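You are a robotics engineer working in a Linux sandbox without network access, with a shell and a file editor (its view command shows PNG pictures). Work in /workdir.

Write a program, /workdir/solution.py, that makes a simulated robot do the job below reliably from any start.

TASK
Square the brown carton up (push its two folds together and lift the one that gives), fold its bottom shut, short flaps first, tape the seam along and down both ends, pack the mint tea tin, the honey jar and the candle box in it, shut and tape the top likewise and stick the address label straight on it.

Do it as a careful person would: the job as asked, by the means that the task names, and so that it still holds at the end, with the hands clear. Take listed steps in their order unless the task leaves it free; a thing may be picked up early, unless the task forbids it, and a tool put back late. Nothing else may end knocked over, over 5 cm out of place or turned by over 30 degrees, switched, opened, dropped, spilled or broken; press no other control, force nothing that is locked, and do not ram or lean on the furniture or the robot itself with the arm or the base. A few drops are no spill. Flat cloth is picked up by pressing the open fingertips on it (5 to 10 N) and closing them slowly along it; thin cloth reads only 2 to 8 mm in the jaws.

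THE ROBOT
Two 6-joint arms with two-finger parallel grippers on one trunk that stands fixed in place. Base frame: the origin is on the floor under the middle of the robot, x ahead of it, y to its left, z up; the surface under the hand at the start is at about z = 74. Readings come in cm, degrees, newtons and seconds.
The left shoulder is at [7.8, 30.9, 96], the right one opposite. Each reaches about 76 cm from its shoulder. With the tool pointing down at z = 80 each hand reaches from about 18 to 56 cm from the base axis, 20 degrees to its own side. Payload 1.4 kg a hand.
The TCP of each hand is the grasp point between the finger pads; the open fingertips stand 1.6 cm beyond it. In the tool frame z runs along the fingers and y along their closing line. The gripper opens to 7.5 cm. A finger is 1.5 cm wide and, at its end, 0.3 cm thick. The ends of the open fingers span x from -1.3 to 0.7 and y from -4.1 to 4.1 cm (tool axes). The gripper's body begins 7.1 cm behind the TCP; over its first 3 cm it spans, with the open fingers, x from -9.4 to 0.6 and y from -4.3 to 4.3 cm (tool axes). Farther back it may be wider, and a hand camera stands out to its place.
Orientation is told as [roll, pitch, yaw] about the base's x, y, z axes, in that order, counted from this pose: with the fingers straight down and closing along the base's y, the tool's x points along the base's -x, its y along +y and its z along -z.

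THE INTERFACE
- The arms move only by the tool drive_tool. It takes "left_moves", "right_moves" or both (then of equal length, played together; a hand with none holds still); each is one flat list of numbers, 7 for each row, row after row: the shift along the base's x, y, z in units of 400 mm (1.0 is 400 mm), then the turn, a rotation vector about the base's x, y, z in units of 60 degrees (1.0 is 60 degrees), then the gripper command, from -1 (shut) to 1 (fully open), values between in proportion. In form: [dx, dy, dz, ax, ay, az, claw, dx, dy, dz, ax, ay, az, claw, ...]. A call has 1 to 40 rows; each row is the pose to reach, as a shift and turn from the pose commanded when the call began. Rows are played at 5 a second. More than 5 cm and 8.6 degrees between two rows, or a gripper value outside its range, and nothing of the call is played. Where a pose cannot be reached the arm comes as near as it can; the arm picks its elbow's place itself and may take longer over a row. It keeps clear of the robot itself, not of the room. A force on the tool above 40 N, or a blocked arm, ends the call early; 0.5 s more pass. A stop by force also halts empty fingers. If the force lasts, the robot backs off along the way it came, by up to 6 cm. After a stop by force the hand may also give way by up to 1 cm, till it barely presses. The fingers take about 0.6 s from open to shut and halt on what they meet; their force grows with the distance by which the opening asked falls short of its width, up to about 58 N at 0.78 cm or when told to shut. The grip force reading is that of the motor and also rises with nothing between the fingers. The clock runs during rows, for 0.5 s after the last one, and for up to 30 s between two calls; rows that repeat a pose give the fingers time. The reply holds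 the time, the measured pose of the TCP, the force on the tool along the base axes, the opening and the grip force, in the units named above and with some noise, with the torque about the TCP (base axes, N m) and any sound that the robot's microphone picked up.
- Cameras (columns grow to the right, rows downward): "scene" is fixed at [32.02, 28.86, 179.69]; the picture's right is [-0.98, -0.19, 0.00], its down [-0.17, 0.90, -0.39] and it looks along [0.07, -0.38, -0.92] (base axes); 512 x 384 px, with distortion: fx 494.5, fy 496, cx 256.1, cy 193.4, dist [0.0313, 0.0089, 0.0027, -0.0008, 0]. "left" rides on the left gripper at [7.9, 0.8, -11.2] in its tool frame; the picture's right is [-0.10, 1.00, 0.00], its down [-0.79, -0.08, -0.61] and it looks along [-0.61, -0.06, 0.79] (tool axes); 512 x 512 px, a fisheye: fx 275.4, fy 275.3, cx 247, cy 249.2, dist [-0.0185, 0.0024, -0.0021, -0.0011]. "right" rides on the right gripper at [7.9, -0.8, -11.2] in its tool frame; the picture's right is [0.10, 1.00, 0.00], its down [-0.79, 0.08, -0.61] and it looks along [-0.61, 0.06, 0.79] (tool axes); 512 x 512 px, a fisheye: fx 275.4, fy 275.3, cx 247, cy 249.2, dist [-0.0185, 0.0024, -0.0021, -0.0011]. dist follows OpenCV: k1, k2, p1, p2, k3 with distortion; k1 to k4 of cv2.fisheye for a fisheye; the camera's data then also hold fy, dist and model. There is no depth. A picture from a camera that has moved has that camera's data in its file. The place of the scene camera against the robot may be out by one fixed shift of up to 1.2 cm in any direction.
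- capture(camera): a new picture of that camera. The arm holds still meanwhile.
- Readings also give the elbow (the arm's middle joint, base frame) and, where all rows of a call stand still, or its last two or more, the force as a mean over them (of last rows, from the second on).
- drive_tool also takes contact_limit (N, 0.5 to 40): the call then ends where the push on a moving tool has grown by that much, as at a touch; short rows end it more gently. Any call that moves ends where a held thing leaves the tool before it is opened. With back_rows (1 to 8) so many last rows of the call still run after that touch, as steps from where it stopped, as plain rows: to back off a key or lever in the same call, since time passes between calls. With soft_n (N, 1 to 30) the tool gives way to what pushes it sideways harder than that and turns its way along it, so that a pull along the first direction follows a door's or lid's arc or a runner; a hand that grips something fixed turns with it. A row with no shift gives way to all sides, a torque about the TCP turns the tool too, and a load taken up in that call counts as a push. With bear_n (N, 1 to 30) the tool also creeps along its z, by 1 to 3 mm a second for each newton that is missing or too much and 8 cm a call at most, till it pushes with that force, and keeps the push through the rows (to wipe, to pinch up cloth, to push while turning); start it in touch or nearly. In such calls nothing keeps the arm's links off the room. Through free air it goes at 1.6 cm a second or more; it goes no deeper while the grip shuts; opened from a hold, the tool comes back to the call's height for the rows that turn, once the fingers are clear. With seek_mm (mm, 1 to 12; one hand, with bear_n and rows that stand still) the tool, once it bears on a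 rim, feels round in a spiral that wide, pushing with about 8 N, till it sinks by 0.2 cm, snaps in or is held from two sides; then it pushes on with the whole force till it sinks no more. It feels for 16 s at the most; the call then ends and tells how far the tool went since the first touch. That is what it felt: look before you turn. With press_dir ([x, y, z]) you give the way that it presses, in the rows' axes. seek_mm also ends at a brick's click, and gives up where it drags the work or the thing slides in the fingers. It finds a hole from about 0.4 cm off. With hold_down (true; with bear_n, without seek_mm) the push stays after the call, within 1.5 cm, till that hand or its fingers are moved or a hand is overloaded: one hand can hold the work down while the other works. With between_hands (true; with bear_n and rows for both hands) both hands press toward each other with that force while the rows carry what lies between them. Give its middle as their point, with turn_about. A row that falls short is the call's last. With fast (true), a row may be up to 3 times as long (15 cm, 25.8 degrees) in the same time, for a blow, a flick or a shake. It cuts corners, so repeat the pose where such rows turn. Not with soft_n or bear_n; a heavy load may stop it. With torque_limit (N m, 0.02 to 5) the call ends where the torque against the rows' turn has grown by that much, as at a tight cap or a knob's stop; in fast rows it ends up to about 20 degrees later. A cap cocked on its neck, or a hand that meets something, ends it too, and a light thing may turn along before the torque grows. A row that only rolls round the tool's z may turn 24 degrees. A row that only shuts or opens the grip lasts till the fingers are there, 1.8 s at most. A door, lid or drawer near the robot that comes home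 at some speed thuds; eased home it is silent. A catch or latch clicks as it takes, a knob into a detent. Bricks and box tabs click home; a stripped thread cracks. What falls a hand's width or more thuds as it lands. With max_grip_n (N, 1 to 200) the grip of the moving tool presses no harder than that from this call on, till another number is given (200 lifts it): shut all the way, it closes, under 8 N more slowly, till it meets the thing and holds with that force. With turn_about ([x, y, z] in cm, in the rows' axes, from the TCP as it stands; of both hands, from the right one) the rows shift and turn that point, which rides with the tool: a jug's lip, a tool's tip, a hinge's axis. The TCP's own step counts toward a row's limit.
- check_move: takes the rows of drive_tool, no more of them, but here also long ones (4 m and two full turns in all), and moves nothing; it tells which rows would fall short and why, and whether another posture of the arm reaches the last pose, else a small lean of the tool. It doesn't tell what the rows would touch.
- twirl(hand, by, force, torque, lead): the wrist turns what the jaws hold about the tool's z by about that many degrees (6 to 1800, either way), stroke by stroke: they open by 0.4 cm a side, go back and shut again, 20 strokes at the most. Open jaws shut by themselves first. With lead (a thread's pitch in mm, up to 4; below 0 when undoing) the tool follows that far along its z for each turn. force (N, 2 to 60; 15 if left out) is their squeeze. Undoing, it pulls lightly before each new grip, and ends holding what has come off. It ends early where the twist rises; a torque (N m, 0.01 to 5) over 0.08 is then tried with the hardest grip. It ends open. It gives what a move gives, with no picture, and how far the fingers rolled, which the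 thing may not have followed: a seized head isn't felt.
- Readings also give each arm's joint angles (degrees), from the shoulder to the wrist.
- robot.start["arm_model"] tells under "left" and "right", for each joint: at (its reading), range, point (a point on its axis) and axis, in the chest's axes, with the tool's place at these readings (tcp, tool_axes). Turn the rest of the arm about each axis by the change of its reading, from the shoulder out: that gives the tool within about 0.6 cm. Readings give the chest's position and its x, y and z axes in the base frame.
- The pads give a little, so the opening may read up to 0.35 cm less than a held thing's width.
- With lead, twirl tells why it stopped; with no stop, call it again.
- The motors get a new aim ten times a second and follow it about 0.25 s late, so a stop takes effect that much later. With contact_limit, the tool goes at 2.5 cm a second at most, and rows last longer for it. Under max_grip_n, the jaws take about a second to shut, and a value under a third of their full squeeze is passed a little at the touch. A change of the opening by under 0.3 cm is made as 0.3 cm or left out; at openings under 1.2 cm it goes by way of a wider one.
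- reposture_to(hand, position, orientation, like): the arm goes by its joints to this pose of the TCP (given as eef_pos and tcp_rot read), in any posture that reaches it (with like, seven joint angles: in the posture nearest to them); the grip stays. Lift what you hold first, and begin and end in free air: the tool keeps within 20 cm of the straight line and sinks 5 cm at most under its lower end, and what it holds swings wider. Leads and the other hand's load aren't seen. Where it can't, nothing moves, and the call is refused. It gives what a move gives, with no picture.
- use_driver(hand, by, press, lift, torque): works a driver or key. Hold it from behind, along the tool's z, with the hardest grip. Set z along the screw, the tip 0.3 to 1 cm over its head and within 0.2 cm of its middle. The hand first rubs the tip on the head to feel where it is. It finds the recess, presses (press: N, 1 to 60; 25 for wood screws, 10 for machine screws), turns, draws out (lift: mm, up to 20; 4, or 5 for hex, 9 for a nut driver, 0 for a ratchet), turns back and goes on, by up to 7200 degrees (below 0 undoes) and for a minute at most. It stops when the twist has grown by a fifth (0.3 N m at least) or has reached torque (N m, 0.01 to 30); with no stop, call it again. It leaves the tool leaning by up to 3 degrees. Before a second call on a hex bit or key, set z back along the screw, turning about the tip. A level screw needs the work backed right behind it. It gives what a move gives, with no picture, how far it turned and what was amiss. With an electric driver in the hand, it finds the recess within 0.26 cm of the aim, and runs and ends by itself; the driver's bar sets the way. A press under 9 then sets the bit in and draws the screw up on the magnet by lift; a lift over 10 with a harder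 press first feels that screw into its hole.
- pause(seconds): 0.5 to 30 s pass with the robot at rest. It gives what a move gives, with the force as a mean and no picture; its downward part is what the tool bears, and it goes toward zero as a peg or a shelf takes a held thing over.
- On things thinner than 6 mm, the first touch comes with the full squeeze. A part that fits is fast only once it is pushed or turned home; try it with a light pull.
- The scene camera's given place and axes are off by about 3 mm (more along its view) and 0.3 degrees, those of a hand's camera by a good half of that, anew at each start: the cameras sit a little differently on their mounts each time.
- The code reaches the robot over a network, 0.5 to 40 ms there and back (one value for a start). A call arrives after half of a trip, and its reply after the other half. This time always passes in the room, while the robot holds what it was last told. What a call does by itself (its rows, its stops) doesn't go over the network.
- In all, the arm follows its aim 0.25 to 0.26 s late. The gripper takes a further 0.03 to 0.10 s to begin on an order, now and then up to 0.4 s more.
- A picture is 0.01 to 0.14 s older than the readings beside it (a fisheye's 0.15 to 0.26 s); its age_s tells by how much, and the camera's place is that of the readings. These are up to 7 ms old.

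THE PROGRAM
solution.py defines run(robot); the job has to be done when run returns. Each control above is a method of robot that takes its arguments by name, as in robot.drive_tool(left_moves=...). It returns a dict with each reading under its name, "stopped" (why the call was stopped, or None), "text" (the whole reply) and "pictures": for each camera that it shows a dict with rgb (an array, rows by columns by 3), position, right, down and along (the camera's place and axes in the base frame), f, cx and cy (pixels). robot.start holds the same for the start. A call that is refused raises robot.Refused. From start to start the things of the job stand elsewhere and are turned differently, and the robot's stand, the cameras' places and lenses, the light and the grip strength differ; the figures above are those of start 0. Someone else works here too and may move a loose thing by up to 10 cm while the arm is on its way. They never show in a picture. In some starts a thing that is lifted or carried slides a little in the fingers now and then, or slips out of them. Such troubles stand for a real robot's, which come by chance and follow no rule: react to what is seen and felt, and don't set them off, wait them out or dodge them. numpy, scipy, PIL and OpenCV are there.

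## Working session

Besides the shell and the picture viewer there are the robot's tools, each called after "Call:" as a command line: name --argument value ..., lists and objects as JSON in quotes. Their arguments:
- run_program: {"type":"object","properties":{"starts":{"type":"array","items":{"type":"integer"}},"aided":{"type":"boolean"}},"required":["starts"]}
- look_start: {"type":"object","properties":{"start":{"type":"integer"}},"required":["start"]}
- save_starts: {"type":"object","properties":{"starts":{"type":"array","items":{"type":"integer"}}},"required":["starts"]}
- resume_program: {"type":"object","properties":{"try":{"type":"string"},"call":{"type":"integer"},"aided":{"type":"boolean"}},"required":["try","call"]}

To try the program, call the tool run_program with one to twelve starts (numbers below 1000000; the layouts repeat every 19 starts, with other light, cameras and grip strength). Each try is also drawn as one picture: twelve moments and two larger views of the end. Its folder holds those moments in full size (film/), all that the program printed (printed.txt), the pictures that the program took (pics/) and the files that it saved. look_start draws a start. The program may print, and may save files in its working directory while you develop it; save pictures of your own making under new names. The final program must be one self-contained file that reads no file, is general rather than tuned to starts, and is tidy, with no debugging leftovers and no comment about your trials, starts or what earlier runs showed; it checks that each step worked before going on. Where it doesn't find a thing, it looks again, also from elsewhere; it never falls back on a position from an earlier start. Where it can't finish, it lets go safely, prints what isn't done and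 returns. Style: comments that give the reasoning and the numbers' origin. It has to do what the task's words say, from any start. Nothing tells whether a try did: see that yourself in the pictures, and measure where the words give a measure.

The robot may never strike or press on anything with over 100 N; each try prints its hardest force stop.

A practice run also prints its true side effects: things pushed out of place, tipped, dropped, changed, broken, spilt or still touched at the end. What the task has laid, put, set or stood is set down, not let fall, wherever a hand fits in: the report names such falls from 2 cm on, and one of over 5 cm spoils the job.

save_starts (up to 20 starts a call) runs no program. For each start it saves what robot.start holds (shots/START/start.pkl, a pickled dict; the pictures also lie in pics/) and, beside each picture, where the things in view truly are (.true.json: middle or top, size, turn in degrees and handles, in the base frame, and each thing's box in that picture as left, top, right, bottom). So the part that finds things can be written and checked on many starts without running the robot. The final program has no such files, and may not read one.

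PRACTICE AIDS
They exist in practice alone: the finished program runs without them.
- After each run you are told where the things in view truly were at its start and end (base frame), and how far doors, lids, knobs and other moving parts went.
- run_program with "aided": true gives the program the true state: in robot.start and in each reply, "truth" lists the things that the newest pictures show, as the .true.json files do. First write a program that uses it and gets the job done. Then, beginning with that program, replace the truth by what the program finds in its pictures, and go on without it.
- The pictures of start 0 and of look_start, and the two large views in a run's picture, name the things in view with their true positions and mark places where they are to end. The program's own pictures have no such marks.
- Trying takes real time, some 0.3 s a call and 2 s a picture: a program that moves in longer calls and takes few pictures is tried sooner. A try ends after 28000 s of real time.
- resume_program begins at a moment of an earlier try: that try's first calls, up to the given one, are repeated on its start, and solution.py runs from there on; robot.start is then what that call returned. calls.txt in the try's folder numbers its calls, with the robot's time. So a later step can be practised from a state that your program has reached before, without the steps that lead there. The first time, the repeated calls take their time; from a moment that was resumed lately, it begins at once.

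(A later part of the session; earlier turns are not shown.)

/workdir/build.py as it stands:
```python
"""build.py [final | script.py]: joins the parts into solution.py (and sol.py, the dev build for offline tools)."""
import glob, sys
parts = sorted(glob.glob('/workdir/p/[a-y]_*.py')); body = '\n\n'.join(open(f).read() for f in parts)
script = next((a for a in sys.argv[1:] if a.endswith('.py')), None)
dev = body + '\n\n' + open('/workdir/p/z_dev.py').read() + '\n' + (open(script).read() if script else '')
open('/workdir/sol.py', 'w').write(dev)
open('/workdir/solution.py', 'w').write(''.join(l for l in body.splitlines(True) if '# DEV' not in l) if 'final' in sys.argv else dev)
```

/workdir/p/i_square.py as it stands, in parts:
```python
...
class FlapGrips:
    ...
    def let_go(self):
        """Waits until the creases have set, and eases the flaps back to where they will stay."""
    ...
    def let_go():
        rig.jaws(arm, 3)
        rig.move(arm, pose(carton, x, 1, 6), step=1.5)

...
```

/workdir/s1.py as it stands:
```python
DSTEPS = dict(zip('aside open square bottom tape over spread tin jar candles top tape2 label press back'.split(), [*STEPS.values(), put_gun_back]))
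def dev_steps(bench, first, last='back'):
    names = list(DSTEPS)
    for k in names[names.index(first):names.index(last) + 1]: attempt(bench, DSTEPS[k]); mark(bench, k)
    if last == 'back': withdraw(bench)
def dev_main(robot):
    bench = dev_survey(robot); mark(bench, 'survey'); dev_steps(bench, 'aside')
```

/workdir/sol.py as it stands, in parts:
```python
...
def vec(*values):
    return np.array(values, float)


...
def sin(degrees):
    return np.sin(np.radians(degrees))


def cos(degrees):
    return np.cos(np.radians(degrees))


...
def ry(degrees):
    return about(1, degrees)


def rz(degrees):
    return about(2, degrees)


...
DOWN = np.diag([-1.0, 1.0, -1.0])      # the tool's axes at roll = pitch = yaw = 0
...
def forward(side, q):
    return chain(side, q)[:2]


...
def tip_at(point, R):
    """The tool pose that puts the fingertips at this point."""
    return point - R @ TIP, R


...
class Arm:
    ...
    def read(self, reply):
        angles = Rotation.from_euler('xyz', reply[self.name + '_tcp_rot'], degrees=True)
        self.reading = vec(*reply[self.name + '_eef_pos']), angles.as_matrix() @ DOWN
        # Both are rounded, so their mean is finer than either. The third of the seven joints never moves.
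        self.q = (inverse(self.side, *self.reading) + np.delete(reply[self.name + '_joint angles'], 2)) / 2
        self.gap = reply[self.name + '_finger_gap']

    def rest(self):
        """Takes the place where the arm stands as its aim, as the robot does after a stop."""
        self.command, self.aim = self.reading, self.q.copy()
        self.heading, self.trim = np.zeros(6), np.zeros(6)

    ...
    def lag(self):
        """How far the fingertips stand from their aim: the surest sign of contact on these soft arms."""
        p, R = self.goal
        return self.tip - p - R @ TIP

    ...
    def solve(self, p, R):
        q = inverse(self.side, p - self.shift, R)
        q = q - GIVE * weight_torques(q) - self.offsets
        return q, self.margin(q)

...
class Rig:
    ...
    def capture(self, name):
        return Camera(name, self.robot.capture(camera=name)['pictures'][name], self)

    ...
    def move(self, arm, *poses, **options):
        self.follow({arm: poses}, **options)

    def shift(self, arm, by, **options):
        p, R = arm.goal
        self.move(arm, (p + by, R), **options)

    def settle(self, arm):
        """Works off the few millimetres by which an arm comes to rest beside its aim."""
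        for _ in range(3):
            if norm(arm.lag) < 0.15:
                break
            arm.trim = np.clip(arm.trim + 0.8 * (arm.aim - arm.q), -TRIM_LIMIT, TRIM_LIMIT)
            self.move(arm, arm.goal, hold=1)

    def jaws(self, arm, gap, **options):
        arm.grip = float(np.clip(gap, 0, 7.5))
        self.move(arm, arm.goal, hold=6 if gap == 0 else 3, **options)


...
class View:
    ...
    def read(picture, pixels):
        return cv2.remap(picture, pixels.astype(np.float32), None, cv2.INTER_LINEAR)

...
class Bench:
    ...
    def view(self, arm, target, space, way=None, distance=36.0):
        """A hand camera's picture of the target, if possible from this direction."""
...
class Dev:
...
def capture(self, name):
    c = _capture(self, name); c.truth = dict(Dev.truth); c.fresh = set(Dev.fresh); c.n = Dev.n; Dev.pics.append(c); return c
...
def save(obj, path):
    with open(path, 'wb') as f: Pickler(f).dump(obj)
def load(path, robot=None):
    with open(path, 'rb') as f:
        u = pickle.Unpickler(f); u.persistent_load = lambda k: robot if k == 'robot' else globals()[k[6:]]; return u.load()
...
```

```bash
cd /workdir && cat > x1.py <<'E'
exec(open('/workdir/s1.py').read())
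def dev_main(robot):
    bench, Dev.n, Dev.truth = load('/workdir/runs/117_start41/state_top.pkl', robot)
    rig = bench.rig
    for a in rig.arms: a.read(robot.start); a.rest(); a.grip = a.gap if a.gap > 1 else 0; a.let_go()
    for c in ('left', 'scene'): rig.capture(c)
    print(rig.left.tip, rig.left.gap)
    for k, t in Dev.fresh.items(): print(k, t)
    space = bench.space()
    for way in ((-1, -0.2, 0.5), (0.6, -0.8, 0.5)):
        try: bench.view(rig.right, rig.left.tip, space, vec(*way), 20)
        except Trouble as t: print(t)
E
python3 build.py x1.py; cat p/i_square.py
```

```text
# ---------------------------------------------------------------- squaring the carton up

def part_way(carton, change, share):
    """The carton when this share of a change to its fields is made."""
    return replace(carton, **{name: getattr(carton, name) * (1 - share) + to * share for name, to in change.items()})


def flat_place(bench):
    """Where the flat carton leaves room for a leaning hand at each fold, and far enough out to be taken by a flap."""
    flat = bench.carton
    outline = rectangle(0, 0, 0, LENGTH + WIDTH, HEIGHT + 2 * FLAP, 4)[:, 0]
    hands = grid([-26.5, -23, 21], [-6, -2, 2, 6], [5])
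    wish = (np.clip(flat.x, 39, 43), np.clip(flat.y, -26, -20), np.clip(flat.yaw, -90, -78))
    gun = bench.things.pop(GUN.name)
    place = bench.best_place(flat, wish, (2, 4, 6), np.vstack([balls(outline, 1.5), balls(hands, 3.5)]))
    bench.note(gun)
    return place


def fold_points(carton, skew):
    """Fingertip points: at the lower left crease, and beside the upper right one when the walls stand at this angle.

    The flat carton gives at 15 to 25 N if the right finger bears on the upper board of its fold. On the lower one it locks.
    """
    R = rz(carton.yaw)
    crease = vec(carton.x, carton.y, TABLE) + R @ X * (LENGTH - WIDTH * cos(carton.skew)) / 2
    height = WIDTH * sin(skew) - np.interp(skew, (FLAT, 30), (0.4, 1.7))
    return crease + R @ vec(-LENGTH - 0.25, 0, 0.1), crease + R @ vec(0.45 + WIDTH * cos(skew), 0, height)


def open_carton(bench):
    """Slides the carton into the open between the fingers, pushes its folds together and lifts the right one."""
    enough = 45 - 3 * bench.failures
    if bench.carton.skew > enough or not bench.carton.lying:
        return
    rig, left, right = bench.rig, bench.left, bench.right
    place, force = flat_place(bench), min(27 + 2 * bench.failures, 31)
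    # The stages, at keys 0 to 2: as it lies, at its new place, and open as far as the left finger lets it.
    start = bench.carton.skew if bench.carton.skew > 10 else FLAT
    skews = (start, start, 102)

    def state(key):
        return part_way(bench.carton, dict(x=place.x, y=place.y, yaw=place.yaw), min(key, 1))

    def rotations(most, *leans):
        """The fingers' flat side toward the fold, with a lean from leans[key] across it, and at most this one along it."""
        def choose(key):
            along, out, flip = grid(np.linspace(-1, 1, 13) * (most if key == 1 else 30), leans[key], (0, 180)).T
            return rz(state(key).yaw) @ rx(along) @ ry(out) @ rz(90 + flip) @ DOWN
        return choose

    # The left finger leans out of the rising wall's way. The right one stands upright: its wedge then meets the upper board.
    choices = {left: rotations(10, (-4, -10, -16, -22, -28), (-30,), (-39,)), right: rotations(30, (-4, 1), (1,), (6,))}
    paths = {arm: lambda key, i=i: fold_points(state(key), np.interp(key, range(3), skews))[i] for i, arm in ((1, right), (0, left))}
    things = Space(BODY + boxes_of(bench.others('carton')), [TABLE_TOP])
    poses, level = {}, {left: 0, right: 0}

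    def pose(arm, key, out=0.0, up=0.0, squeeze=0.0):
        p, R = poses[arm](key)
        inward = rz(state(key).yaw) @ X * arm.side
        # The left finger is kept on the table, or it rides up over the thin fold.
        return p - inward * out + Z * (up + level[arm]), R, inward * squeeze + (inward * 2 - Z * (2 + squeeze / 10)) * (arm is left and up == 0)

    def hover(_):
        poses.update(plan_tips(rig, paths, range(3), lambda arm, key: things, choices, stiff=6))
        return {arm: pose(arm, 0, out=1, up=6)[:2] for arm in paths}

    def go(keys, squeezes, **options):
        rig.follow({arm: [pose(arm, key, squeeze=push) for key, push in np.broadcast(keys, squeezes)] for arm in paths}, **options)

    def swing(*angles):
        """The squeeze that holds the carton open falls as it opens, as in a toggle. Returns how much closer the fingers have come than planned."""
        angles = np.concatenate([np.linspace(a, b, 2 + int(abs(b - a) / 3)) for a, b in zip(angles, angles[1:])])
        keys = np.interp(angles, skews[1:], (1, 2))
        go(keys, np.interp(angles, (10, 14, 22, 30, 45, 60, 72), (force, force - 3, 17, 11, 6, 3.5, 2)) if start == FLAT else 3)
        return slack()

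    def slack():
        print('  slack', '%.1f' % ((left.lag - right.lag) @ rz(place.yaw) @ X))  # DEV
        return (left.lag - right.lag) @ rz(place.yaw) @ X

    bench.approach('carton', hover, gap=0)
    rig.follow({arm: [pose(arm, 0, out=1, up=1.5), pose(arm, 0, out=1, up=0.2), pose(arm, 0, out=1)] for arm in paths})
    if start == FLAT:
        # The fold is only 0.8 cm thick, so the right finger feels for the table. After a failure it stays lower.
        rig.move(right, (*pose(right, 0, out=1, up=-0.5)[:2], -3 * Z), hold=3)
        level[right] = np.clip(right.lag[2], -0.7, 0.7) - 0.3 * (bench.failures % 2)
        print('  level %.1f' % right.lag[2])  # DEV
    for keys in ((0, 0, 0), np.linspace(0, 1, 9)):
        go(keys, 5 if start == FLAT else 2, step=0.6)
        if slack() > 3:
            raise Trouble("a finger slipped off the carton's fold")
    opened = replace(bench.note(place), skew=50).slid(WIDTH / 2 * (cos(50) - cos(start)))
    bench.doubts = [opened]
    if start == FLAT:
        # The right fold is raised a little, so that it is free to give while the squeeze grows.
        go(np.interp((FLAT, FLAT, 5, 7.5, 10), skews[1:], (1, 2)), (8, 11, 14, 14, 14))
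        for push in np.linspace(17, force, 5):
            go(np.interp([10], skews[1:], (1, 2)), push, hold=2)
    # Where the carton has only tilted up, flat as it was, the fingers stay too far apart.
    if swing(max(start, 10), max(start, 45)) < -1.2:
        go(np.linspace(1.4, 1, 12), 6)
        rig.follow({arm: [pose(arm, 1, out=2, up=1)] for arm in paths})
        raise Trouble('the carton does not open')
    swing(45, skews[2])
    rig.robot.pause(seconds=8)
    # The right finger may have slid over the upper fold, so it stays high until it is past it.
    high, last = np.interp((62, 44), skews[1:], (1, 2))
    go(np.linspace(2, high, 9), 0)
    rig.follow({left: [pose(left, last), pose(left, last, out=1.5, up=1.5)], right: [pose(right, high, out=5, up=0.5), pose(right, last, out=1.5)]})
    park(rig, left, bench.space('carton').plus(opened.boxes()))
    # Right before the shoulder its flap is hard to reach, so it is pushed into the room that the left hand has left.
    room = [box_distance(opened.slid(-far).edges()[0], things.things).min() for far in range(25)]
    far = next(far for far in range(25) if opened.slid(-far).y > -21 or room[far] < min(3.5, room[0] - 0.5) or far == 24)
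    bench.doubts = [opened.slid(-far)]
    rig.move(right, pose(right, last, out=-far), pose(right, last, out=3 - far))
    if bench.settle_doubt(skew=14).skew < enough:
        raise Trouble('the carton does not stay open')


def pinch(carton, name, x, bend=0, back=0):
    """A pose with a flap between the jaws, or that far back from there, the hand bent against the flap by this angle.

    x: offset along the hinge, the hand's turn in the flap's plane, a half turn about the fingers, and the grip's depth.
    """
    hinge, out, _ = carton.flap(name, getattr(carton, name))
    _, up, fold = carton.flap(name, getattr(carton, name) + bend)
    along = np.cross(fold, up)
    R = np.stack([along, fold, up], -1) @ ry(x[..., 1]) @ rz(180 * (x[..., 2] > 0)) @ DOWN
    return hinge + along * x[..., :1] + out * (FLAP - x[..., 3:4]) + unit(out + 2 * up) * back, R


def cramp(x):
    """The cost of a pinch in which the flap's edge comes near the gripper's body, 7.1 cm behind the pads, or the camera."""
    R = ry(x[:, 1]) @ rz(180 * (x[:, 2] > 0)) @ DOWN
    points = point_of(x[:, 0], 0, -x[:, 3]) + np.array([R @ vec(-9.4, 0, -7.1), R @ vec(-4.5, 0, -7.1), R @ vec(8.6, 0, -12.1)])
    room = box_distance(points, [box((0, 0, -FLAP), (LENGTH, LENGTH, 2 * FLAP))]).T - (0, 0, 2)
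    return 30 * np.maximum(1.2 - room.min(1), 0) ** 2


def take_flaps(rig, poses):
    """Shuts the jaws of each arm on a flap. poses(back): {arm: pose}."""
    rig.follow({arm: [poses(6)[arm], pose] for arm, pose in poses(0).items()})
    if max(norm(arm.lag) for arm in poses(0)) > 1.8:
        raise Trouble("a finger met the edge of the carton's flap")
    for arm in poses(0):
        arm.grip = 0
    rig.follow({arm: [pose] for arm, pose in poses(0).items()}, hold=6, max_grip_n=30)
    if not all(0.15 < arm.gap < 1 for arm in poses(0)):
        raise Trouble("the fingers missed the carton's flap")


class FlapGrips:
    """Each hand holds one of two opposite flaps. Their moves are told as changes to the carton's fields."""

    def __init__(self, bench, names, farthest, last):
        """Takes the flaps. farthest: the largest change that the hands will have to make. last: where they will let go."""
        self.bench, self.rig, self.last, self.plans = bench, bench.rig, last, {}
        self.names = dict(zip(self.rig.arms, names if names == SHORT else names[::-1]))
        carton = bench.approach('carton', lambda carton: self.plan(carton, replace(carton, **farthest)), gap=4.5, skew=4)
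        take_flaps(self.rig, lambda back: self.poses(carton, back))

    def pose(self, arm, carton, x, back):
        """x[4]: how far the hand leans outward at least, which keeps the two apart while the carton is still narrow."""
        name = self.names[arm]
        return pinch(carton, name, x, np.clip(-x[..., 4] - getattr(carton, name), -20, 0), back)

    def poses(self, carton, back=0):
        return {arm: self.pose(arm, carton, x, back) for arm, x in self.plans.items()}

    def plan(self, carton, farthest):
        self.plans.clear()
        for arm in self.rig.arms * 2:
            other, reach = self.rig.other(arm), 7 if self.names[arm] in LONG else 4

            def cost(x):
                total = norm(x[:, [0, 1, 4]] / (3, 20, 8)) ** 2 + 3 * (3.5 - x[:, 3]) + cramp(x)
                for now, back in ((carton, 0), (carton, 6), (farthest, 0), (replace(carton, **self.last), 6)):
                    loose = [now.boxes()[4 + (SHORT + LONG).index(name)] for name in SHORT + LONG if name not in self.names.values()]
                    space = self.bench.space('carton').plus(work=loose)
                    if other in self.plans:
                        space = space.beside(other, other.solve(*self.pose(other, now, self.plans[other], back))[0], 4.5)
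                    total = posture_cost(arm, *self.pose(arm, now, x, back), 4.5, space, total, 1.5, 200)
                return total

            self.plans[arm], least = search(cost, (-reach, -55, -1, 2.2, 0), (reach, 55, 1, 3.5, 20), 800, 3)
            cost(self.plans[arm][None]); print('  hand pair', arm.name, self.plans[arm], '%.0f' % least)  # DEV
        return self.poses(carton, 6)

    def go(self, change, **options):
        """The flaps swing round their hinges, so the way is taken in steps of a few degrees."""
        carton = self.bench.carton
        count = 1 + int(max(abs(to - getattr(carton, name)) for name, to in change.items()) / 6)
        way = [self.poses(part_way(carton, change, share)) for share in np.arange(1, count + 1) / count]
        self.rig.follow({arm: [poses[arm] for poses in way] for arm in self.plans}, **options)
        self.bench.note(replace(carton, **change))

    def let_go(self):
        """Waits until the creases have set, and eases the flaps back to where they will stay."""
        self.rig.robot.pause(seconds=7)
        for arm in self.rig.arms:
            arm.trim = np.zeros(6)
        self.go(self.last)
        for arm in self.rig.arms:
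            arm.grip = 3.5
        self.go(self.last, hold=3)
        self.rig.follow({arm: [pose] for arm, pose in self.poses(self.bench.carton, 6).items()}, step=1.5)


def shear(bench, held):
    """Each hand takes a long flap of the standing carton, and they move past each other till the walls meet at this angle.

    The flaps are bent outward meanwhile, which clears the way for the short ones.
    """
    grips = FlapGrips(bench, LONG, dict(skew=held, near=-55, far=-55), dict(skew=90, near=-20, far=-20))
    bench.doubts = [replace(bench.carton, skew=skew, near=-20, far=-20) for skew in np.linspace(90, bench.carton.skew, 3)]
    grips.go(dict(near=-20, far=-20))
    grips.go(dict(skew=held), hold=6, steer=bench.rig.arms)
    grips.go(dict(near=-55, far=-55), hold=3)
    grips.go(dict(near=-5, far=-5))
    grips.let_go()
    return bench.settle_doubt(skew=14)


def set_square(bench):
    """Card springs back by a third, so the creases have to be held at about 140 degrees to stay square."""
    held = 142
    for _ in range(4):
        if abs(bench.carton.skew - 90) < 4:
            return
        before = bench.carton.skew
        skew = shear(bench, held if before < 90 else 65).skew
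        held = min(held + (90 - skew) / 0.62, 155)
    raise Trouble('the carton does not stay square')


# ---------------------------------------------------------------- moving it and turning it over

def stands_at(carton, place, slack=2.5):
    """slack: in cm, and in two degrees."""
    return not carton.lying and max(norm((carton.x - place.x, carton.y - place.y)), abs(carton.yaw - place.yaw) / 2) < slack


def slide(bench, place, slack=2.5):
    """Slides the standing carton to this place, between two fingertips on its end walls."""
    rig, aim, poses, making_up = bench.rig, dict(x=place.x, y=place.y, yaw=place.yaw), {}, {}

    def state(share):
        return part_way(bench.carton, aim, np.clip(share, 0, 1))

    def inward(arm, share):
        return state(share).wall(arm.name)[2]

    def point(arm, share):
        """At shares -1 and 2 the finger stands off the wall."""
        return state(share).at() - inward(arm, share) * (LENGTH / 2 + np.interp(share, range(-1, 3), (2.6, 0.6, 0.6, 2.6)))

    def pose(arm, share, hold=0.0):
        return *poses[arm](share), (7 * inward(arm, share) + making_up[arm]) * hold

    def hover(_):
        paths = {arm: lambda share, arm=arm: point(arm, share) for arm in rig.arms}
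        choices = {arm: lambda share, arm=arm: ROTATIONS[ROTATIONS[:, :, 2] @ inward(arm, share) > 0.3] for arm in rig.arms}
        space = bench.space('carton')
        poses.update(plan_tips(rig, paths, range(-1, 3), lambda _, share: space.plus(work=state(share).boxes()), choices, stiff=24))
        making_up.update(dict.fromkeys(rig.arms, NO_FORCE))
        return {arm: poses[arm](-1) for arm in rig.arms}

    for tries_left in (2, 1, 0):
        if stands_at(bench.carton, place, slack if tries_left else slack + 1.2):
            return
        if not tries_left:
            raise Trouble('the carton has not come to its place')
        # From beside its ends the cameras see whether the carton has been moved, but not exactly how it is turned.
        known = bench.carton
        if stands_at(bench.approach('carton', hover, gap=0), known, 1.5):
            bench.note(known)
        for arm in rig.arms:
            rig.settle(arm)
        rig.follow({arm: [pose(arm, 0, hold=hold) for hold in np.linspace(0, 1, 6)] for arm in rig.arms})
        for share in *np.linspace(0, 1, 3 + int(max(norm(pose(arm, 1)[0] - pose(arm, 0)[0]) for arm in rig.arms) / 2))[1:], 1, 1:
            rig.follow({arm: [pose(arm, share, hold=1)] for arm in rig.arms}, step=0.7)
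            # The table's friction holds the soft arms back. Along the carton, only the lag that they share is due to it.
            u, v, _ = state(share).R.T
            for arm in rig.arms:
                making_up[arm] = making_up[arm] - u * ((rig.left.lag + rig.right.lag) @ u / 2) - v * (arm.lag @ v)
                if norm(arm.lag) > 4:
                    raise Trouble("a finger slipped off the carton's wall")
        rig.follow({arm: [pose(arm, 1, hold=hold) for hold in np.linspace(1, 0, 6)] + [pose(arm, 2)] for arm in rig.arms})
        found = bench.look(bench.note(state(1)), *rig.arms, aim=True)
        # The carton settles a little askew between the fingers, and will do the same again.
        aim = {name: to + np.clip(getattr(place, name) - getattr(found, name), -4, 4) * 0.8 for name, to in aim.items()}


def best_hand(arms, cost, low, high, what):
    """The arm and the parameters with the least cost(arm, rows of parameters)."""
    plans = {arm: search(lambda x: cost(arm, x), low, high, 700, 4) for arm in arms}
    arm = min(plans, key=lambda arm: plans[arm][1])
    cost(arm, plans[arm][0][None]); print('  hand', what, arm.name, plans[arm][0], *['%.0f' % plan[1] for plan in plans.values()])  # DEV
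    if plans[arm][1] > 150:
        raise Trouble(f'no hand can {what}')
    return arm, plans[arm][0]


def carry(bench, place, arms):
    """Takes the carton by its far long flap, the upper one as it lies, and stands it at this place with that end up.

    The hand keeps its hold; returns a function that lets go.
    """
    rig, plan = bench.rig, []

    def state(carton, x, share):
        """x[4] and x[5]: the flap's bend as the carton lies and as it stands, which spares the wrist its extremes."""
        bent = replace(carton, far=-x[..., 4]) if carton.lying else carton
        return part_way(bent, dict(x=place.x, y=place.y, yaw=place.yaw, lying=0, far=x[..., 5] if carton.lying else carton.far), share)

    def pose(carton, x, share, back=0):
        if share:
            return pinch(state(carton, x, share), 'far', x, 0, back)
        return pinch(carton, 'far', x, state(carton, x, 0).far - carton.far, back)

    def hover(carton):
        def cost(arm, x):
            space = bench.space('carton').beside(rig.other(arm))
            # Held beside its centre of mass, the carton would turn in the jaws.
            total = norm((x[:, [0, 1, 4, 5]] - (WIDTH / 2 * cos(carton.skew), 0, 0, 0)) / (2, 25, 14, 6)) ** 2 + 2 * (3.5 - x[:, 3]) + cramp(x)
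            for share, up, back in (0, 0, 0), (0, 0, 6), (1, 0, 0), (1, 0, 6), (0.25, 4, 0), (0.5, 4, 0), (0.75, 4, 0), (1, 4, 0):
                p, R = pose(carton, x, share, back)
                work = () if up else state(carton, x[0], share).boxes()[:7]
                total = posture_cost(arm, p + up * carton.lying * Z, R, 4, space.plus(work=work), total, 1.5)
            return total

        plan[:] = arm, x = best_hand(arms, cost, (-6, -50, -1, 2.4, 5, 0), (7, 50, 1, 3.5, 48, 15), 'take the carton by its flap')
        return {arm: pose(carton, x, 0, 6)}

    def let_go():
        rig.jaws(arm, 3)
        rig.move(arm, pose(carton, x, 1, 6), step=1.5)

    for arm in rig.arms:
        park(rig, arm, bench.space())
    carton = bench.approach('carton', hover, gap=6)
    arm, x = plan
    take_flaps(rig, lambda back: {arm: pose(carton, x, 0, back)})
    bench.doubts = [carton] if carton.lying else []
    bench.note(replace(state(carton, x, 1), far=0 if carton.lying else carton.far))
    way = [pose(carton, x, share) for share in np.linspace(0.01, 1, 10)]
    rig.move(arm, *[(p + Z * min(4, 2 + i) * carton.lying, R) for i, (p, R) in enumerate(way)], step=1.5)
    rig.settle(arm)
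    # Jaws that shut at an angle to the flap hold it about a centimetre nearer to its edge.
    rig.move(arm, raised(way[-1], 1.2 * carton.lying), step=0.6, hold=2)
    return let_go


def stand_up(bench, place, slack=2.5):
    if not stands_at(bench.carton, place, slack):
        carry(bench, place, bench.rig.arms)()
        if bench.look(bench.carton, *bench.rig.arms, aim=True, skew=8).lying:
            raise Trouble('the carton does not stand')


def tip_over(bench):
    """Tips the carton off its open flaps and onto its far wall, by pressing on its taped bottom near that edge.

    At 30 degrees or a little more the flaps slip back on the table, so it lies down almost in place.
    """
    rig, arm, plan = bench.rig, bench.right, []

    def press(carton, x, angle, slip=0):
        """x: the hand's outward lean at the start and 11 cm farther out, its lean along the edge and a half turn.

        slip: how far the flaps have come back. The hand's narrow side faces the rising bottom.
        """
        lever = rx(-angle) @ vec(0, -2, HEIGHT + FLAP + 0.1)
        lean = x[..., 0] + (x[..., 1] - x[..., 0]) * (lever[1] + 2 - slip) / 11
        R = carton.R @ rx(lean) @ rz(180 * (x[..., 3] > 0)) @ ry(x[..., 2]) @ DOWN
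        return *tip_at(carton.at(*lever + (0, WIDTH / 2 + 0.2 - slip, -HEIGHT / 2 - FLAP)), R), -5 * carton.R @ unit(lever)

    def hover(carton):
        def cost(_, x):
            space, total = bench.space('carton').beside(bench.left), norm(x[:, :3] / (15, 8, 15)) ** 2
            for angle, slip, up in (42, 0, 0), (0, 0, 0), (0, 0, 3), (52, 8, 0), (52, 8, 6):
                pose = raised(press(carton, x, angle, slip), up)
                total = posture_cost(arm, *pose, 0, space.plus(work=() if angle else carton.boxes()), total, 1.5, keep=100)
            return total

        plan[:] = best_hand([arm], cost, (-10, -10, -30, -1), (30, 45, 10, 1), 'tip the carton over')[1:]
        return {arm: raised(press(carton, *plan, 0), 3)}

    park(rig, bench.left, bench.space())
    carton = bench.approach('carton', hover, gap=0)
    rig.move(arm, raised(press(carton, *plan, 0), 2))
    rig.settle(arm)
    # Once it lies, the open end counts as the upper one.
    bench.doubts = [Carton(*carton.at(0, 8, 0)[:2], carton.yaw, under=90, lying=1)]
    rig.move(arm, press(carton, *plan, 0)[:2], *[press(carton, *plan, angle) for angle in (0, 0, 0, *range(18))])
    borne = arm.lag[2]
    for angle in range(18, 43, 3):
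        rig.move(arm, press(carton, *plan, angle))
        print('  tip', angle, fmt(arm.lag @ carton.R))  # DEV
        if arm.lag[2] < borne - 1.5:
            break
    rig.move(arm, press(carton, *plan, 52, 8)[:2], raised(press(carton, *plan, 52, 8), 6), step=0.6)
    if not bench.settle_doubt(skew=6).lying:
        raise Trouble('the carton does not tip over')
```

Call:
resume_program --try "117_start41" --call 1449 --aided true

```text
start 41: the program ran to its end; ended at 1472 s after 8 calls; force stops 0; side effects: parcel front top is still touched; picture: runs/118_start41/film.png
truly, at the start (base frame, cm): brown carton middle [37.5, -16.0, 74.2], turned -90.0 degrees; mint tea tin middle [31.1, 2.7, 78.0], turned 95.0 degrees; brown carton inside top [33.3, -16.0, 81.8], turned -90.0 degrees; honey jar middle [30.4, 10.1, 77.8], turned 95.0 degrees; candle box middle [29.7, 17.5, 77.1], turned -175.0 degrees; address label middle [49.4, 12.0, 81.5], turned -90.0 degrees; gift tray middle [30.4, 10.1, 74.7], turned 95.0 degrees; brown carton left wall middle [37.5, -12.5, 74.8], turned to 2.0 degrees (shut 90.0, open 0.0); brown carton front bottom flap middle [28.9, -16.0, 74.2], turned to 0.0 degrees (shut 90.0, open 0.0); brown carton left bottom flap middle [29.3, -12.5, 74.8], turned to 0.0 degrees (shut 90.0, open 0.0); brown carton back wall middle [37.5, -31.0, 75.1], turned to 178.0 degrees (shut 90.0, open 0.0); brown carton back bottom flap middle [28.9, -31.0, 75.1], turned to 0.0 degrees (shut 90.0, open 0.0); brown carton left top flap middle [45.8, -12.5, 74.8], turned to 0.0 degrees (shut 90.0, open 0.0); brown carton front top flap middle [46.2, -16.0, 74.2], turned to 0.0 degrees (shut 90.0, open 0.0); brown carton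 back top flap middle [46.2, -31.0, 75.1], turned to 0.0 degrees (shut 90.0, open 0.0); label feeder middle [52.0, 12.0, 77.7], turned -90.0 degrees
truly, at the end (base frame, cm): brown carton middle [44.4, -15.2, 79.6], turned -57.0 degrees; address label middle [49.4, 12.0, 81.5], turned -90.0 degrees; brown carton left top flap middle [34.0, -13.5, 83.7], turned to 89.8 degrees (shut 90.0, open 0.0); brown carton left wall middle [32.0, -10.2, 79.3], turned to 88.4 degrees (shut 90.0, open 0.0); brown carton front top flap middle [41.1, -17.4, 84.3], turned to 89.1 degrees (shut 90.0, open 0.0); brown carton back top flap middle [34.8, -22.0, 83.9], turned to 90.1 degrees (shut 90.0, open 0.0); brown carton front bottom flap middle [41.4, -17.2, 74.6], turned to 90.0 degrees (shut 90.0, open 0.0); brown carton right top flap middle [42.0, -25.9, 83.2], turned to 97.4 degrees (shut 90.0, open 0.0); brown carton back wall middle [31.8, -24.0, 79.0], turned to 91.6 degrees (shut 90.0, open 0.0); gift tray middle [30.4, 10.1, 74.7], turned 95.0 degrees; label feeder middle [52.0, 12.0, 77.7], turned -90.0 degrees; leaflet middle [69.0, -20.0, 87.3], turned -90.0 degrees; red tape gun middle [40.2, -59.1, 76.9], turned 17.0 degrees
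truly, parts that move: brown carton left wall turns from 90 (shut) to 0 (open) degrees: 2 at the start, 2 to 135 on the way, 88.4 at the end; brown carton front bottom flap turns from 90 (shut) to 0 (open) degrees: 0 at the start, -54.7 to 90.5 on the way, 90 at the end; brown carton left bottom flap turns from 90 (shut) to 0 (open) degrees: 0 at the start, 0 to 157.3 on the way, 89.7 at the end; brown carton back wall turns from 90 (shut) to 0 (open) degrees: 178 at the start, 45 to 178 on the way, 91.6 at the end; brown carton back bottom flap turns from 90 (shut) to 0 (open) degrees: 0 at the start, -51.4 to 90.5 on the way, 90 at the end; brown carton left top flap turns from 90 (shut) to 0 (open) degrees: 0 at the start, -57.9 to 105.6 on the way, 89.8 at the end; brown carton front top flap turns from 90 (shut) to 0 (open) degrees: 0 at the start, -42.1 to 89.2 on the way, 89.1 at the end; brown carton back top flap turns from 90 (shut) to 0 (open) degrees: 0 at the start, -41.1 to 90.6 on the way, 90.1 at the end
wall 15 cpu 1
```

```bash
cd /workdir && ls runs/118_start41/pics; head -3 runs/118_start41/out.txt | cut -c1-200; python3 -c "
from PIL import Image; import glob
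fs=sorted(glob.glob('runs/118_start41/pics/*.png'))
fs=[f for f in fs if 'scene' not in f][-3:]
im=Image.new('RGB',(512*len(fs),512))
for i,f in enumerate(fs): im.paste(Image.open(f).crop((96,40,416,360)).resize((512,512),Image.LANCZOS),(512*i,0))
im.save('v/a.png')"
```

```text
1514_left.json
1514_left.png
1515_scene.json
1515_scene.png
1518_right.json
1518_right.png
1521_right.json
1521_right.png
[38.7 -9.7 85.3] 0.0
brown carton {'name': 'brown carton', 'centre': [44.5, -15.3, 79.5], 'size': [22.0, 9.6, 0.4], 'yaw': -57.0, 'tilt': 92, 'foot_top_z': [74.7, 84.4]}
mint tea tin {'name': 'mint tea tin', 'centre': [35.8, -12.2, 78.5], 'size': [5.0, 5.0, 6.8], 'yaw': -55.0, 'tilt': 2, 'foot_top_z': [75.0, 82.0]}
```

View /workdir/v/a.png

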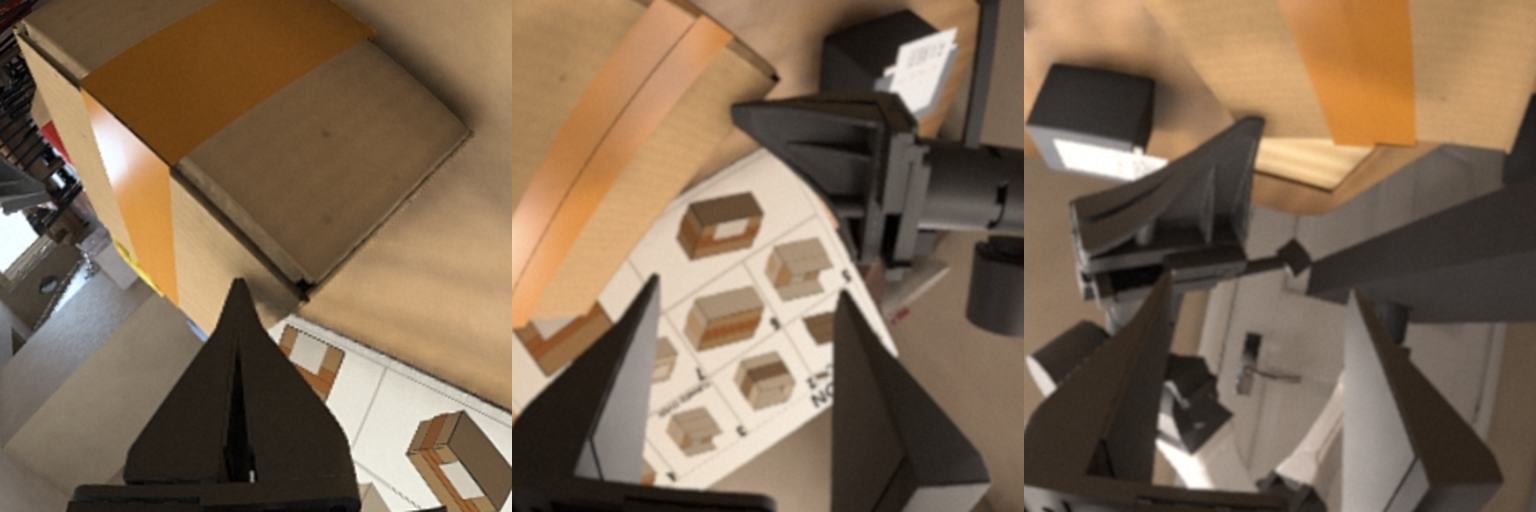

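```bash
cd /workdir && cat > x1.py <<'E'
exec(open('/workdir/s1.py').read())
def dev_main(robot):
    bench, Dev.n, Dev.truth = load('/workdir/runs/117_start41/state_top.pkl', robot)
    rig = bench.rig; left = rig.left
    for a in rig.arms: a.read(robot.start); a.rest(); a.grip = a.gap if a.gap > 1 else 0; a.let_go()
    # the robot's command is 1.9 above the reading
    p, R = left.pose; tip = left.tip
    goal = (p + vec(0.4, -0.8, 1.9), R); left.aim = left.solve(*goal)[0]; left.command = forward(1, left.aim)
    C = rz(-58); spot = vec(39.1, -10.5, 84.1)
    def pose(way, lean, turn, up=0.0): return tip_at(spot + Z * up, C @ rz(way) @ ry(-lean) @ rz(turn) @ DOWN)
    print('jaws'); rig.jaws(left, 1.5); rig.jaws(left, 0)
    print('turn'); rig.move(left, pose(-30, 58, 30, 2)); rig.move(left, pose(-30, 58, 0, 2))
    print('upright'); rig.move(left, pose(-30, 40, 0, 2)); rig.move(left, pose(-30, 35, 0, 3))
    if left.lag[2] < -1: return
    for force in (16, 22):
      for lean, turn in ((45, 0), (60, 0), (60, 30), (35, 60), (45, 60), (35, 90), (45, 90), (52, 60), (60, 60)):
        try:
            rig.move(left, pose(-30, lean, turn, 3)); rig.settle(left)
            rig.move(left, *[(*pose(-30, lean, turn), -f * Z) for f in range(0, force + 1, 2)], step=0.7, hold=2); e = left.lag[2]
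            rig.move(left, *[(*pose(-30, lean, turn), -force * Z + C @ vec(4 * cos(a), 4 * sin(a), 0)) for a in range(0, 721, 45)])
            left.trim = np.zeros(6); rig.shift(left, 3 * Z)
            print('RESULT', force, lean, turn, 'pressed %.2f lifted %.1f' % (e, left.lag[2]))
            if left.lag[2] < -1:
                rig.move(left, pose(-30, lean, 0, 2)); rig.move(left, pose(-30, 35, 0, 3)); print('RESULT freed', left.lag[2])
                if left.lag[2] < -1: return
        except Trouble as t: print('RESULT', force, lean, turn, t)
E
python3 build.py x1.py
```

```text
(no output)
```

Call:
resume_program --try "117_start41" --call 1449 --aided true

```text
start 41: the program ran to its end; ended at 1736 s after 268 calls; force stops 0; side effects: none; picture: runs/119_start41/film.png
truly, at the start (base frame, cm): brown carton middle [37.5, -16.0, 74.2], turned -90.0 degrees; mint tea tin middle [31.1, 2.7, 78.0], turned 95.0 degrees; brown carton inside top [33.3, -16.0, 81.8], turned -90.0 degrees; honey jar middle [30.4, 10.1, 77.8], turned 95.0 degrees; candle box middle [29.7, 17.5, 77.1], turned -175.0 degrees; address label middle [49.4, 12.0, 81.5], turned -90.0 degrees; gift tray middle [30.4, 10.1, 74.7], turned 95.0 degrees; brown carton left wall middle [37.5, -12.5, 74.8], turned to 2.0 degrees (shut 90.0, open 0.0); brown carton front bottom flap middle [28.9, -16.0, 74.2], turned to 0.0 degrees (shut 90.0, open 0.0); brown carton left bottom flap middle [29.3, -12.5, 74.8], turned to 0.0 degrees (shut 90.0, open 0.0); brown carton back wall middle [37.5, -31.0, 75.1], turned to 178.0 degrees (shut 90.0, open 0.0); brown carton back bottom flap middle [28.9, -31.0, 75.1], turned to 0.0 degrees (shut 90.0, open 0.0); brown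 carton left top flap middle [45.8, -12.5, 74.8], turned to 0.0 degrees (shut 90.0, open 0.0); brown carton front top flap middle [46.2, -16.0, 74.2], turned to 0.0 degrees (shut 90.0, open 0.0); brown carton back top flap middle [46.2, -31.0, 75.1], turned to 0.0 degrees (shut 90.0, open 0.0); label feeder middle [52.0, 12.0, 77.7], turned -90.0 degrees
truly, at the end (base frame, cm): brown carton middle [47.9, -13.6, 79.0], turned -67.0 degrees; address label middle [49.4, 12.0, 81.5], turned -90.0 degrees; brown carton left top flap middle [38.1, -9.9, 83.4], turned to 89.7 degrees (shut 90.0, open 0.0); brown carton front top flap middle [44.4, -15.1, 83.8], turned to 89.9 degrees (shut 90.0, open 0.0); brown carton back top flap middle [37.4, -18.4, 83.8], turned to 89.8 degrees (shut 90.0, open 0.0); brown carton left wall middle [36.5, -6.5, 79.0], turned to 88.4 degrees (shut 90.0, open 0.0); red tape gun middle [40.2, -59.1, 76.9], turned 17.0 degrees; brown carton right top flap middle [43.7, -23.6, 83.0], turned to 96.9 degrees (shut 90.0, open 0.0); brown carton back wall middle [33.9, -19.9, 79.0], turned to 91.6 degrees (shut 90.0, open 0.0); brown carton back bottom flap middle [37.4, -18.4, 74.2], turned to 90.0 degrees (shut 90.0, open 0.0); brown carton right bottom flap middle [43.7, -23.6, 74.7], turned to 91.9 degrees (shut 90.0, open 0.0); brown carton right wall middle [45.2, -27.1, 79.0], turned to 88.4 degrees (shut 90.0, open 0.0); gift tray middle [30.4, 10.1, 74.7], turned 95.0 degrees; label feeder middle [52.0, 12.0, 77.7], turned -90.0 degrees; yellow t-shirt middle [56.7, -78.7, 76.3], its own corners (two of the hem, then the upper outer ends) [[58.7, -87.5, 74.2], [64.6, -80.5, 75.5], [65.5, -73.1, 75.1], [46.6, -82.2, 74.1]], the middle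 of its top edge [60.0, -67.9, 75.4], 24% lying open; leaflet middle [69.0, -20.0, 87.3], turned -90.0 degrees
truly, parts that move: brown carton left wall turns from 90 (shut) to 0 (open) degrees: 2 at the start, 2 to 88.4 on the way, 88.4 at the end; brown carton front bottom flap turns from 90 (shut) to 0 (open) degrees: 0 at the start, 0 to 0 on the way, 0 at the end; brown carton left bottom flap turns from 90 (shut) to 0 (open) degrees: 0 at the start, 0 to 0 on the way, 0 at the end; brown carton back wall turns from 90 (shut) to 0 (open) degrees: 178 at the start, 91.6 to 178 on the way, 91.6 at the end; brown carton back bottom flap turns from 90 (shut) to 0 (open) degrees: 0 at the start, 0 to 90 on the way, 90 at the end; brown carton left top flap turns from 90 (shut) to 0 (open) degrees: 0 at the start, 0 to 89.8 on the way, 89.7 at the end; brown carton front top flap turns from 90 (shut) to 0 (open) degrees: 0 at the start, 0 to 89.9 on the way, 89.9 at the end; brown carton back top flap turns from 90 (shut) to 0 (open) degrees: 0 at the start, 0 to 90.2 on the way, 89.8 at the end
wall 254 cpu 2
```

```bash
cd /workdir && head -10 runs/119_start41/out.txt | cut -c1-150; grep -a RESULT runs/119_start41/out.txt | cut -c1-120; tail -3 runs/119_start41/out.txt | cut -c1-150
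```

```text
jaws
[1247] l 39.1 -10.5 87.2 e -0.4 0.8 -1.7 F -0 -0 -7 | rb=93 lt=90 ft=89 Bt=90 rt=97 th=88 44.7 -14.9 79.1 y-57 t90
[1249] l 39.1 -10.5 87.2 e -0.4 1.0 -1.7 F -1 -0 -0 | rb=93 lt=90 ft=89 Bt=90 rt=97 th=88 44.5 -15.1 79.8 y-57 t93
turn
[1251] l 39.1 -10.5 86.1 e 0.7 0.0 1.2 F 4 -3 -1 | rb=92 lt=90 ft=89 Bt=90 rt=97 th=88 45.5 -15.4 79.0 y-61 t90
[1253] l 39.1 -10.5 86.1 e 0.8 -0.4 1.8 F 4 -3 -2 | rb=92 lt=90 ft=89 Bt=90 rt=97 th=88 45.5 -15.4 79.0 y-61 t90
upright
[1255] l 39.1 -10.5 86.1 e 0.6 -0.7 2.3 F -5 4 -1 | rb=92 lt=90 ft=89 Bt=90 rt=97 th=88 45.5 -15.4 79.0 y-61 t90
[1257] l 39.1 -10.5 87.1 e 0.6 -0.7 2.2 F -5 5 -1 | rb=92 lt=90 ft=89 Bt=90 rt=97 th=88 45.5 -15.4 79.0 y-61 t90
[1259] l 39.1 -10.5 87.1 e 0.2 0.1 1.3 F 5 -5 0 | rb=92 lt=90 ft=89 Bt=90 rt=97 th=88 45.5 -15.4 79.0 y-61 t90
RESULT 16 45 0 pressed 0.11 lifted 1.8
RESULT 16 60 0 pressed 0.06 lifted 1.9
RESULT 16 60 30 pressed 0.02 lifted 1.7
RESULT 16 35 60 pressed -0.17 lifted 1.7
RESULT 16 45 60 pressed -0.16 lifted 1.9
RESULT 16 35 90 pressed -0.44 lifted 1.6
RESULT 16 45 90 pressed -0.43 lifted 1.8
RESULT 16 52 60 pressed -0.13 lifted 1.8
RESULT 16 60 60 pressed -0.15 lifted -0.5
RESULT 22 45 0 pressed -0.24 lifted 1.5
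RESULT 22 60 0 pressed -0.36 lifted 1.9
RESULT 22 60 30 pressed -0.14 lifted 1.7
RESULT 22 35 60 pressed -0.49 lifted 1.7
RESULT 22 45 60 pressed -0.57 lifted 1.7
RESULT 22 35 90 pressed -0.77 lifted 1.7
RESULT 22 45 90 pressed -0.76 lifted 2.1
RESULT 22 52 60 pressed -0.46 lifted 1.8
RESULT 22 60 60 pressed -0.51 lifted -1.2
RESULT freed 2.0865155492616156
[1511] l 39.1 -10.5 86.1 e 0.7 -0.2 1.5 F 4 -3 -1 | rb=92 lt=90 ft=90 Bt=90 rt=97 th=88 47.9 -13.6 79.0 y-67 t90
[1513] l 39.1 -10.5 87.1 e 0.7 -0.7 2.1 F -4 4 -2 | rb=92 lt=90 ft=90 Bt=90 rt=97 th=88 47.9 -13.6 79.0 y-67 t90
RESULT freed 2.0865155492616156
```

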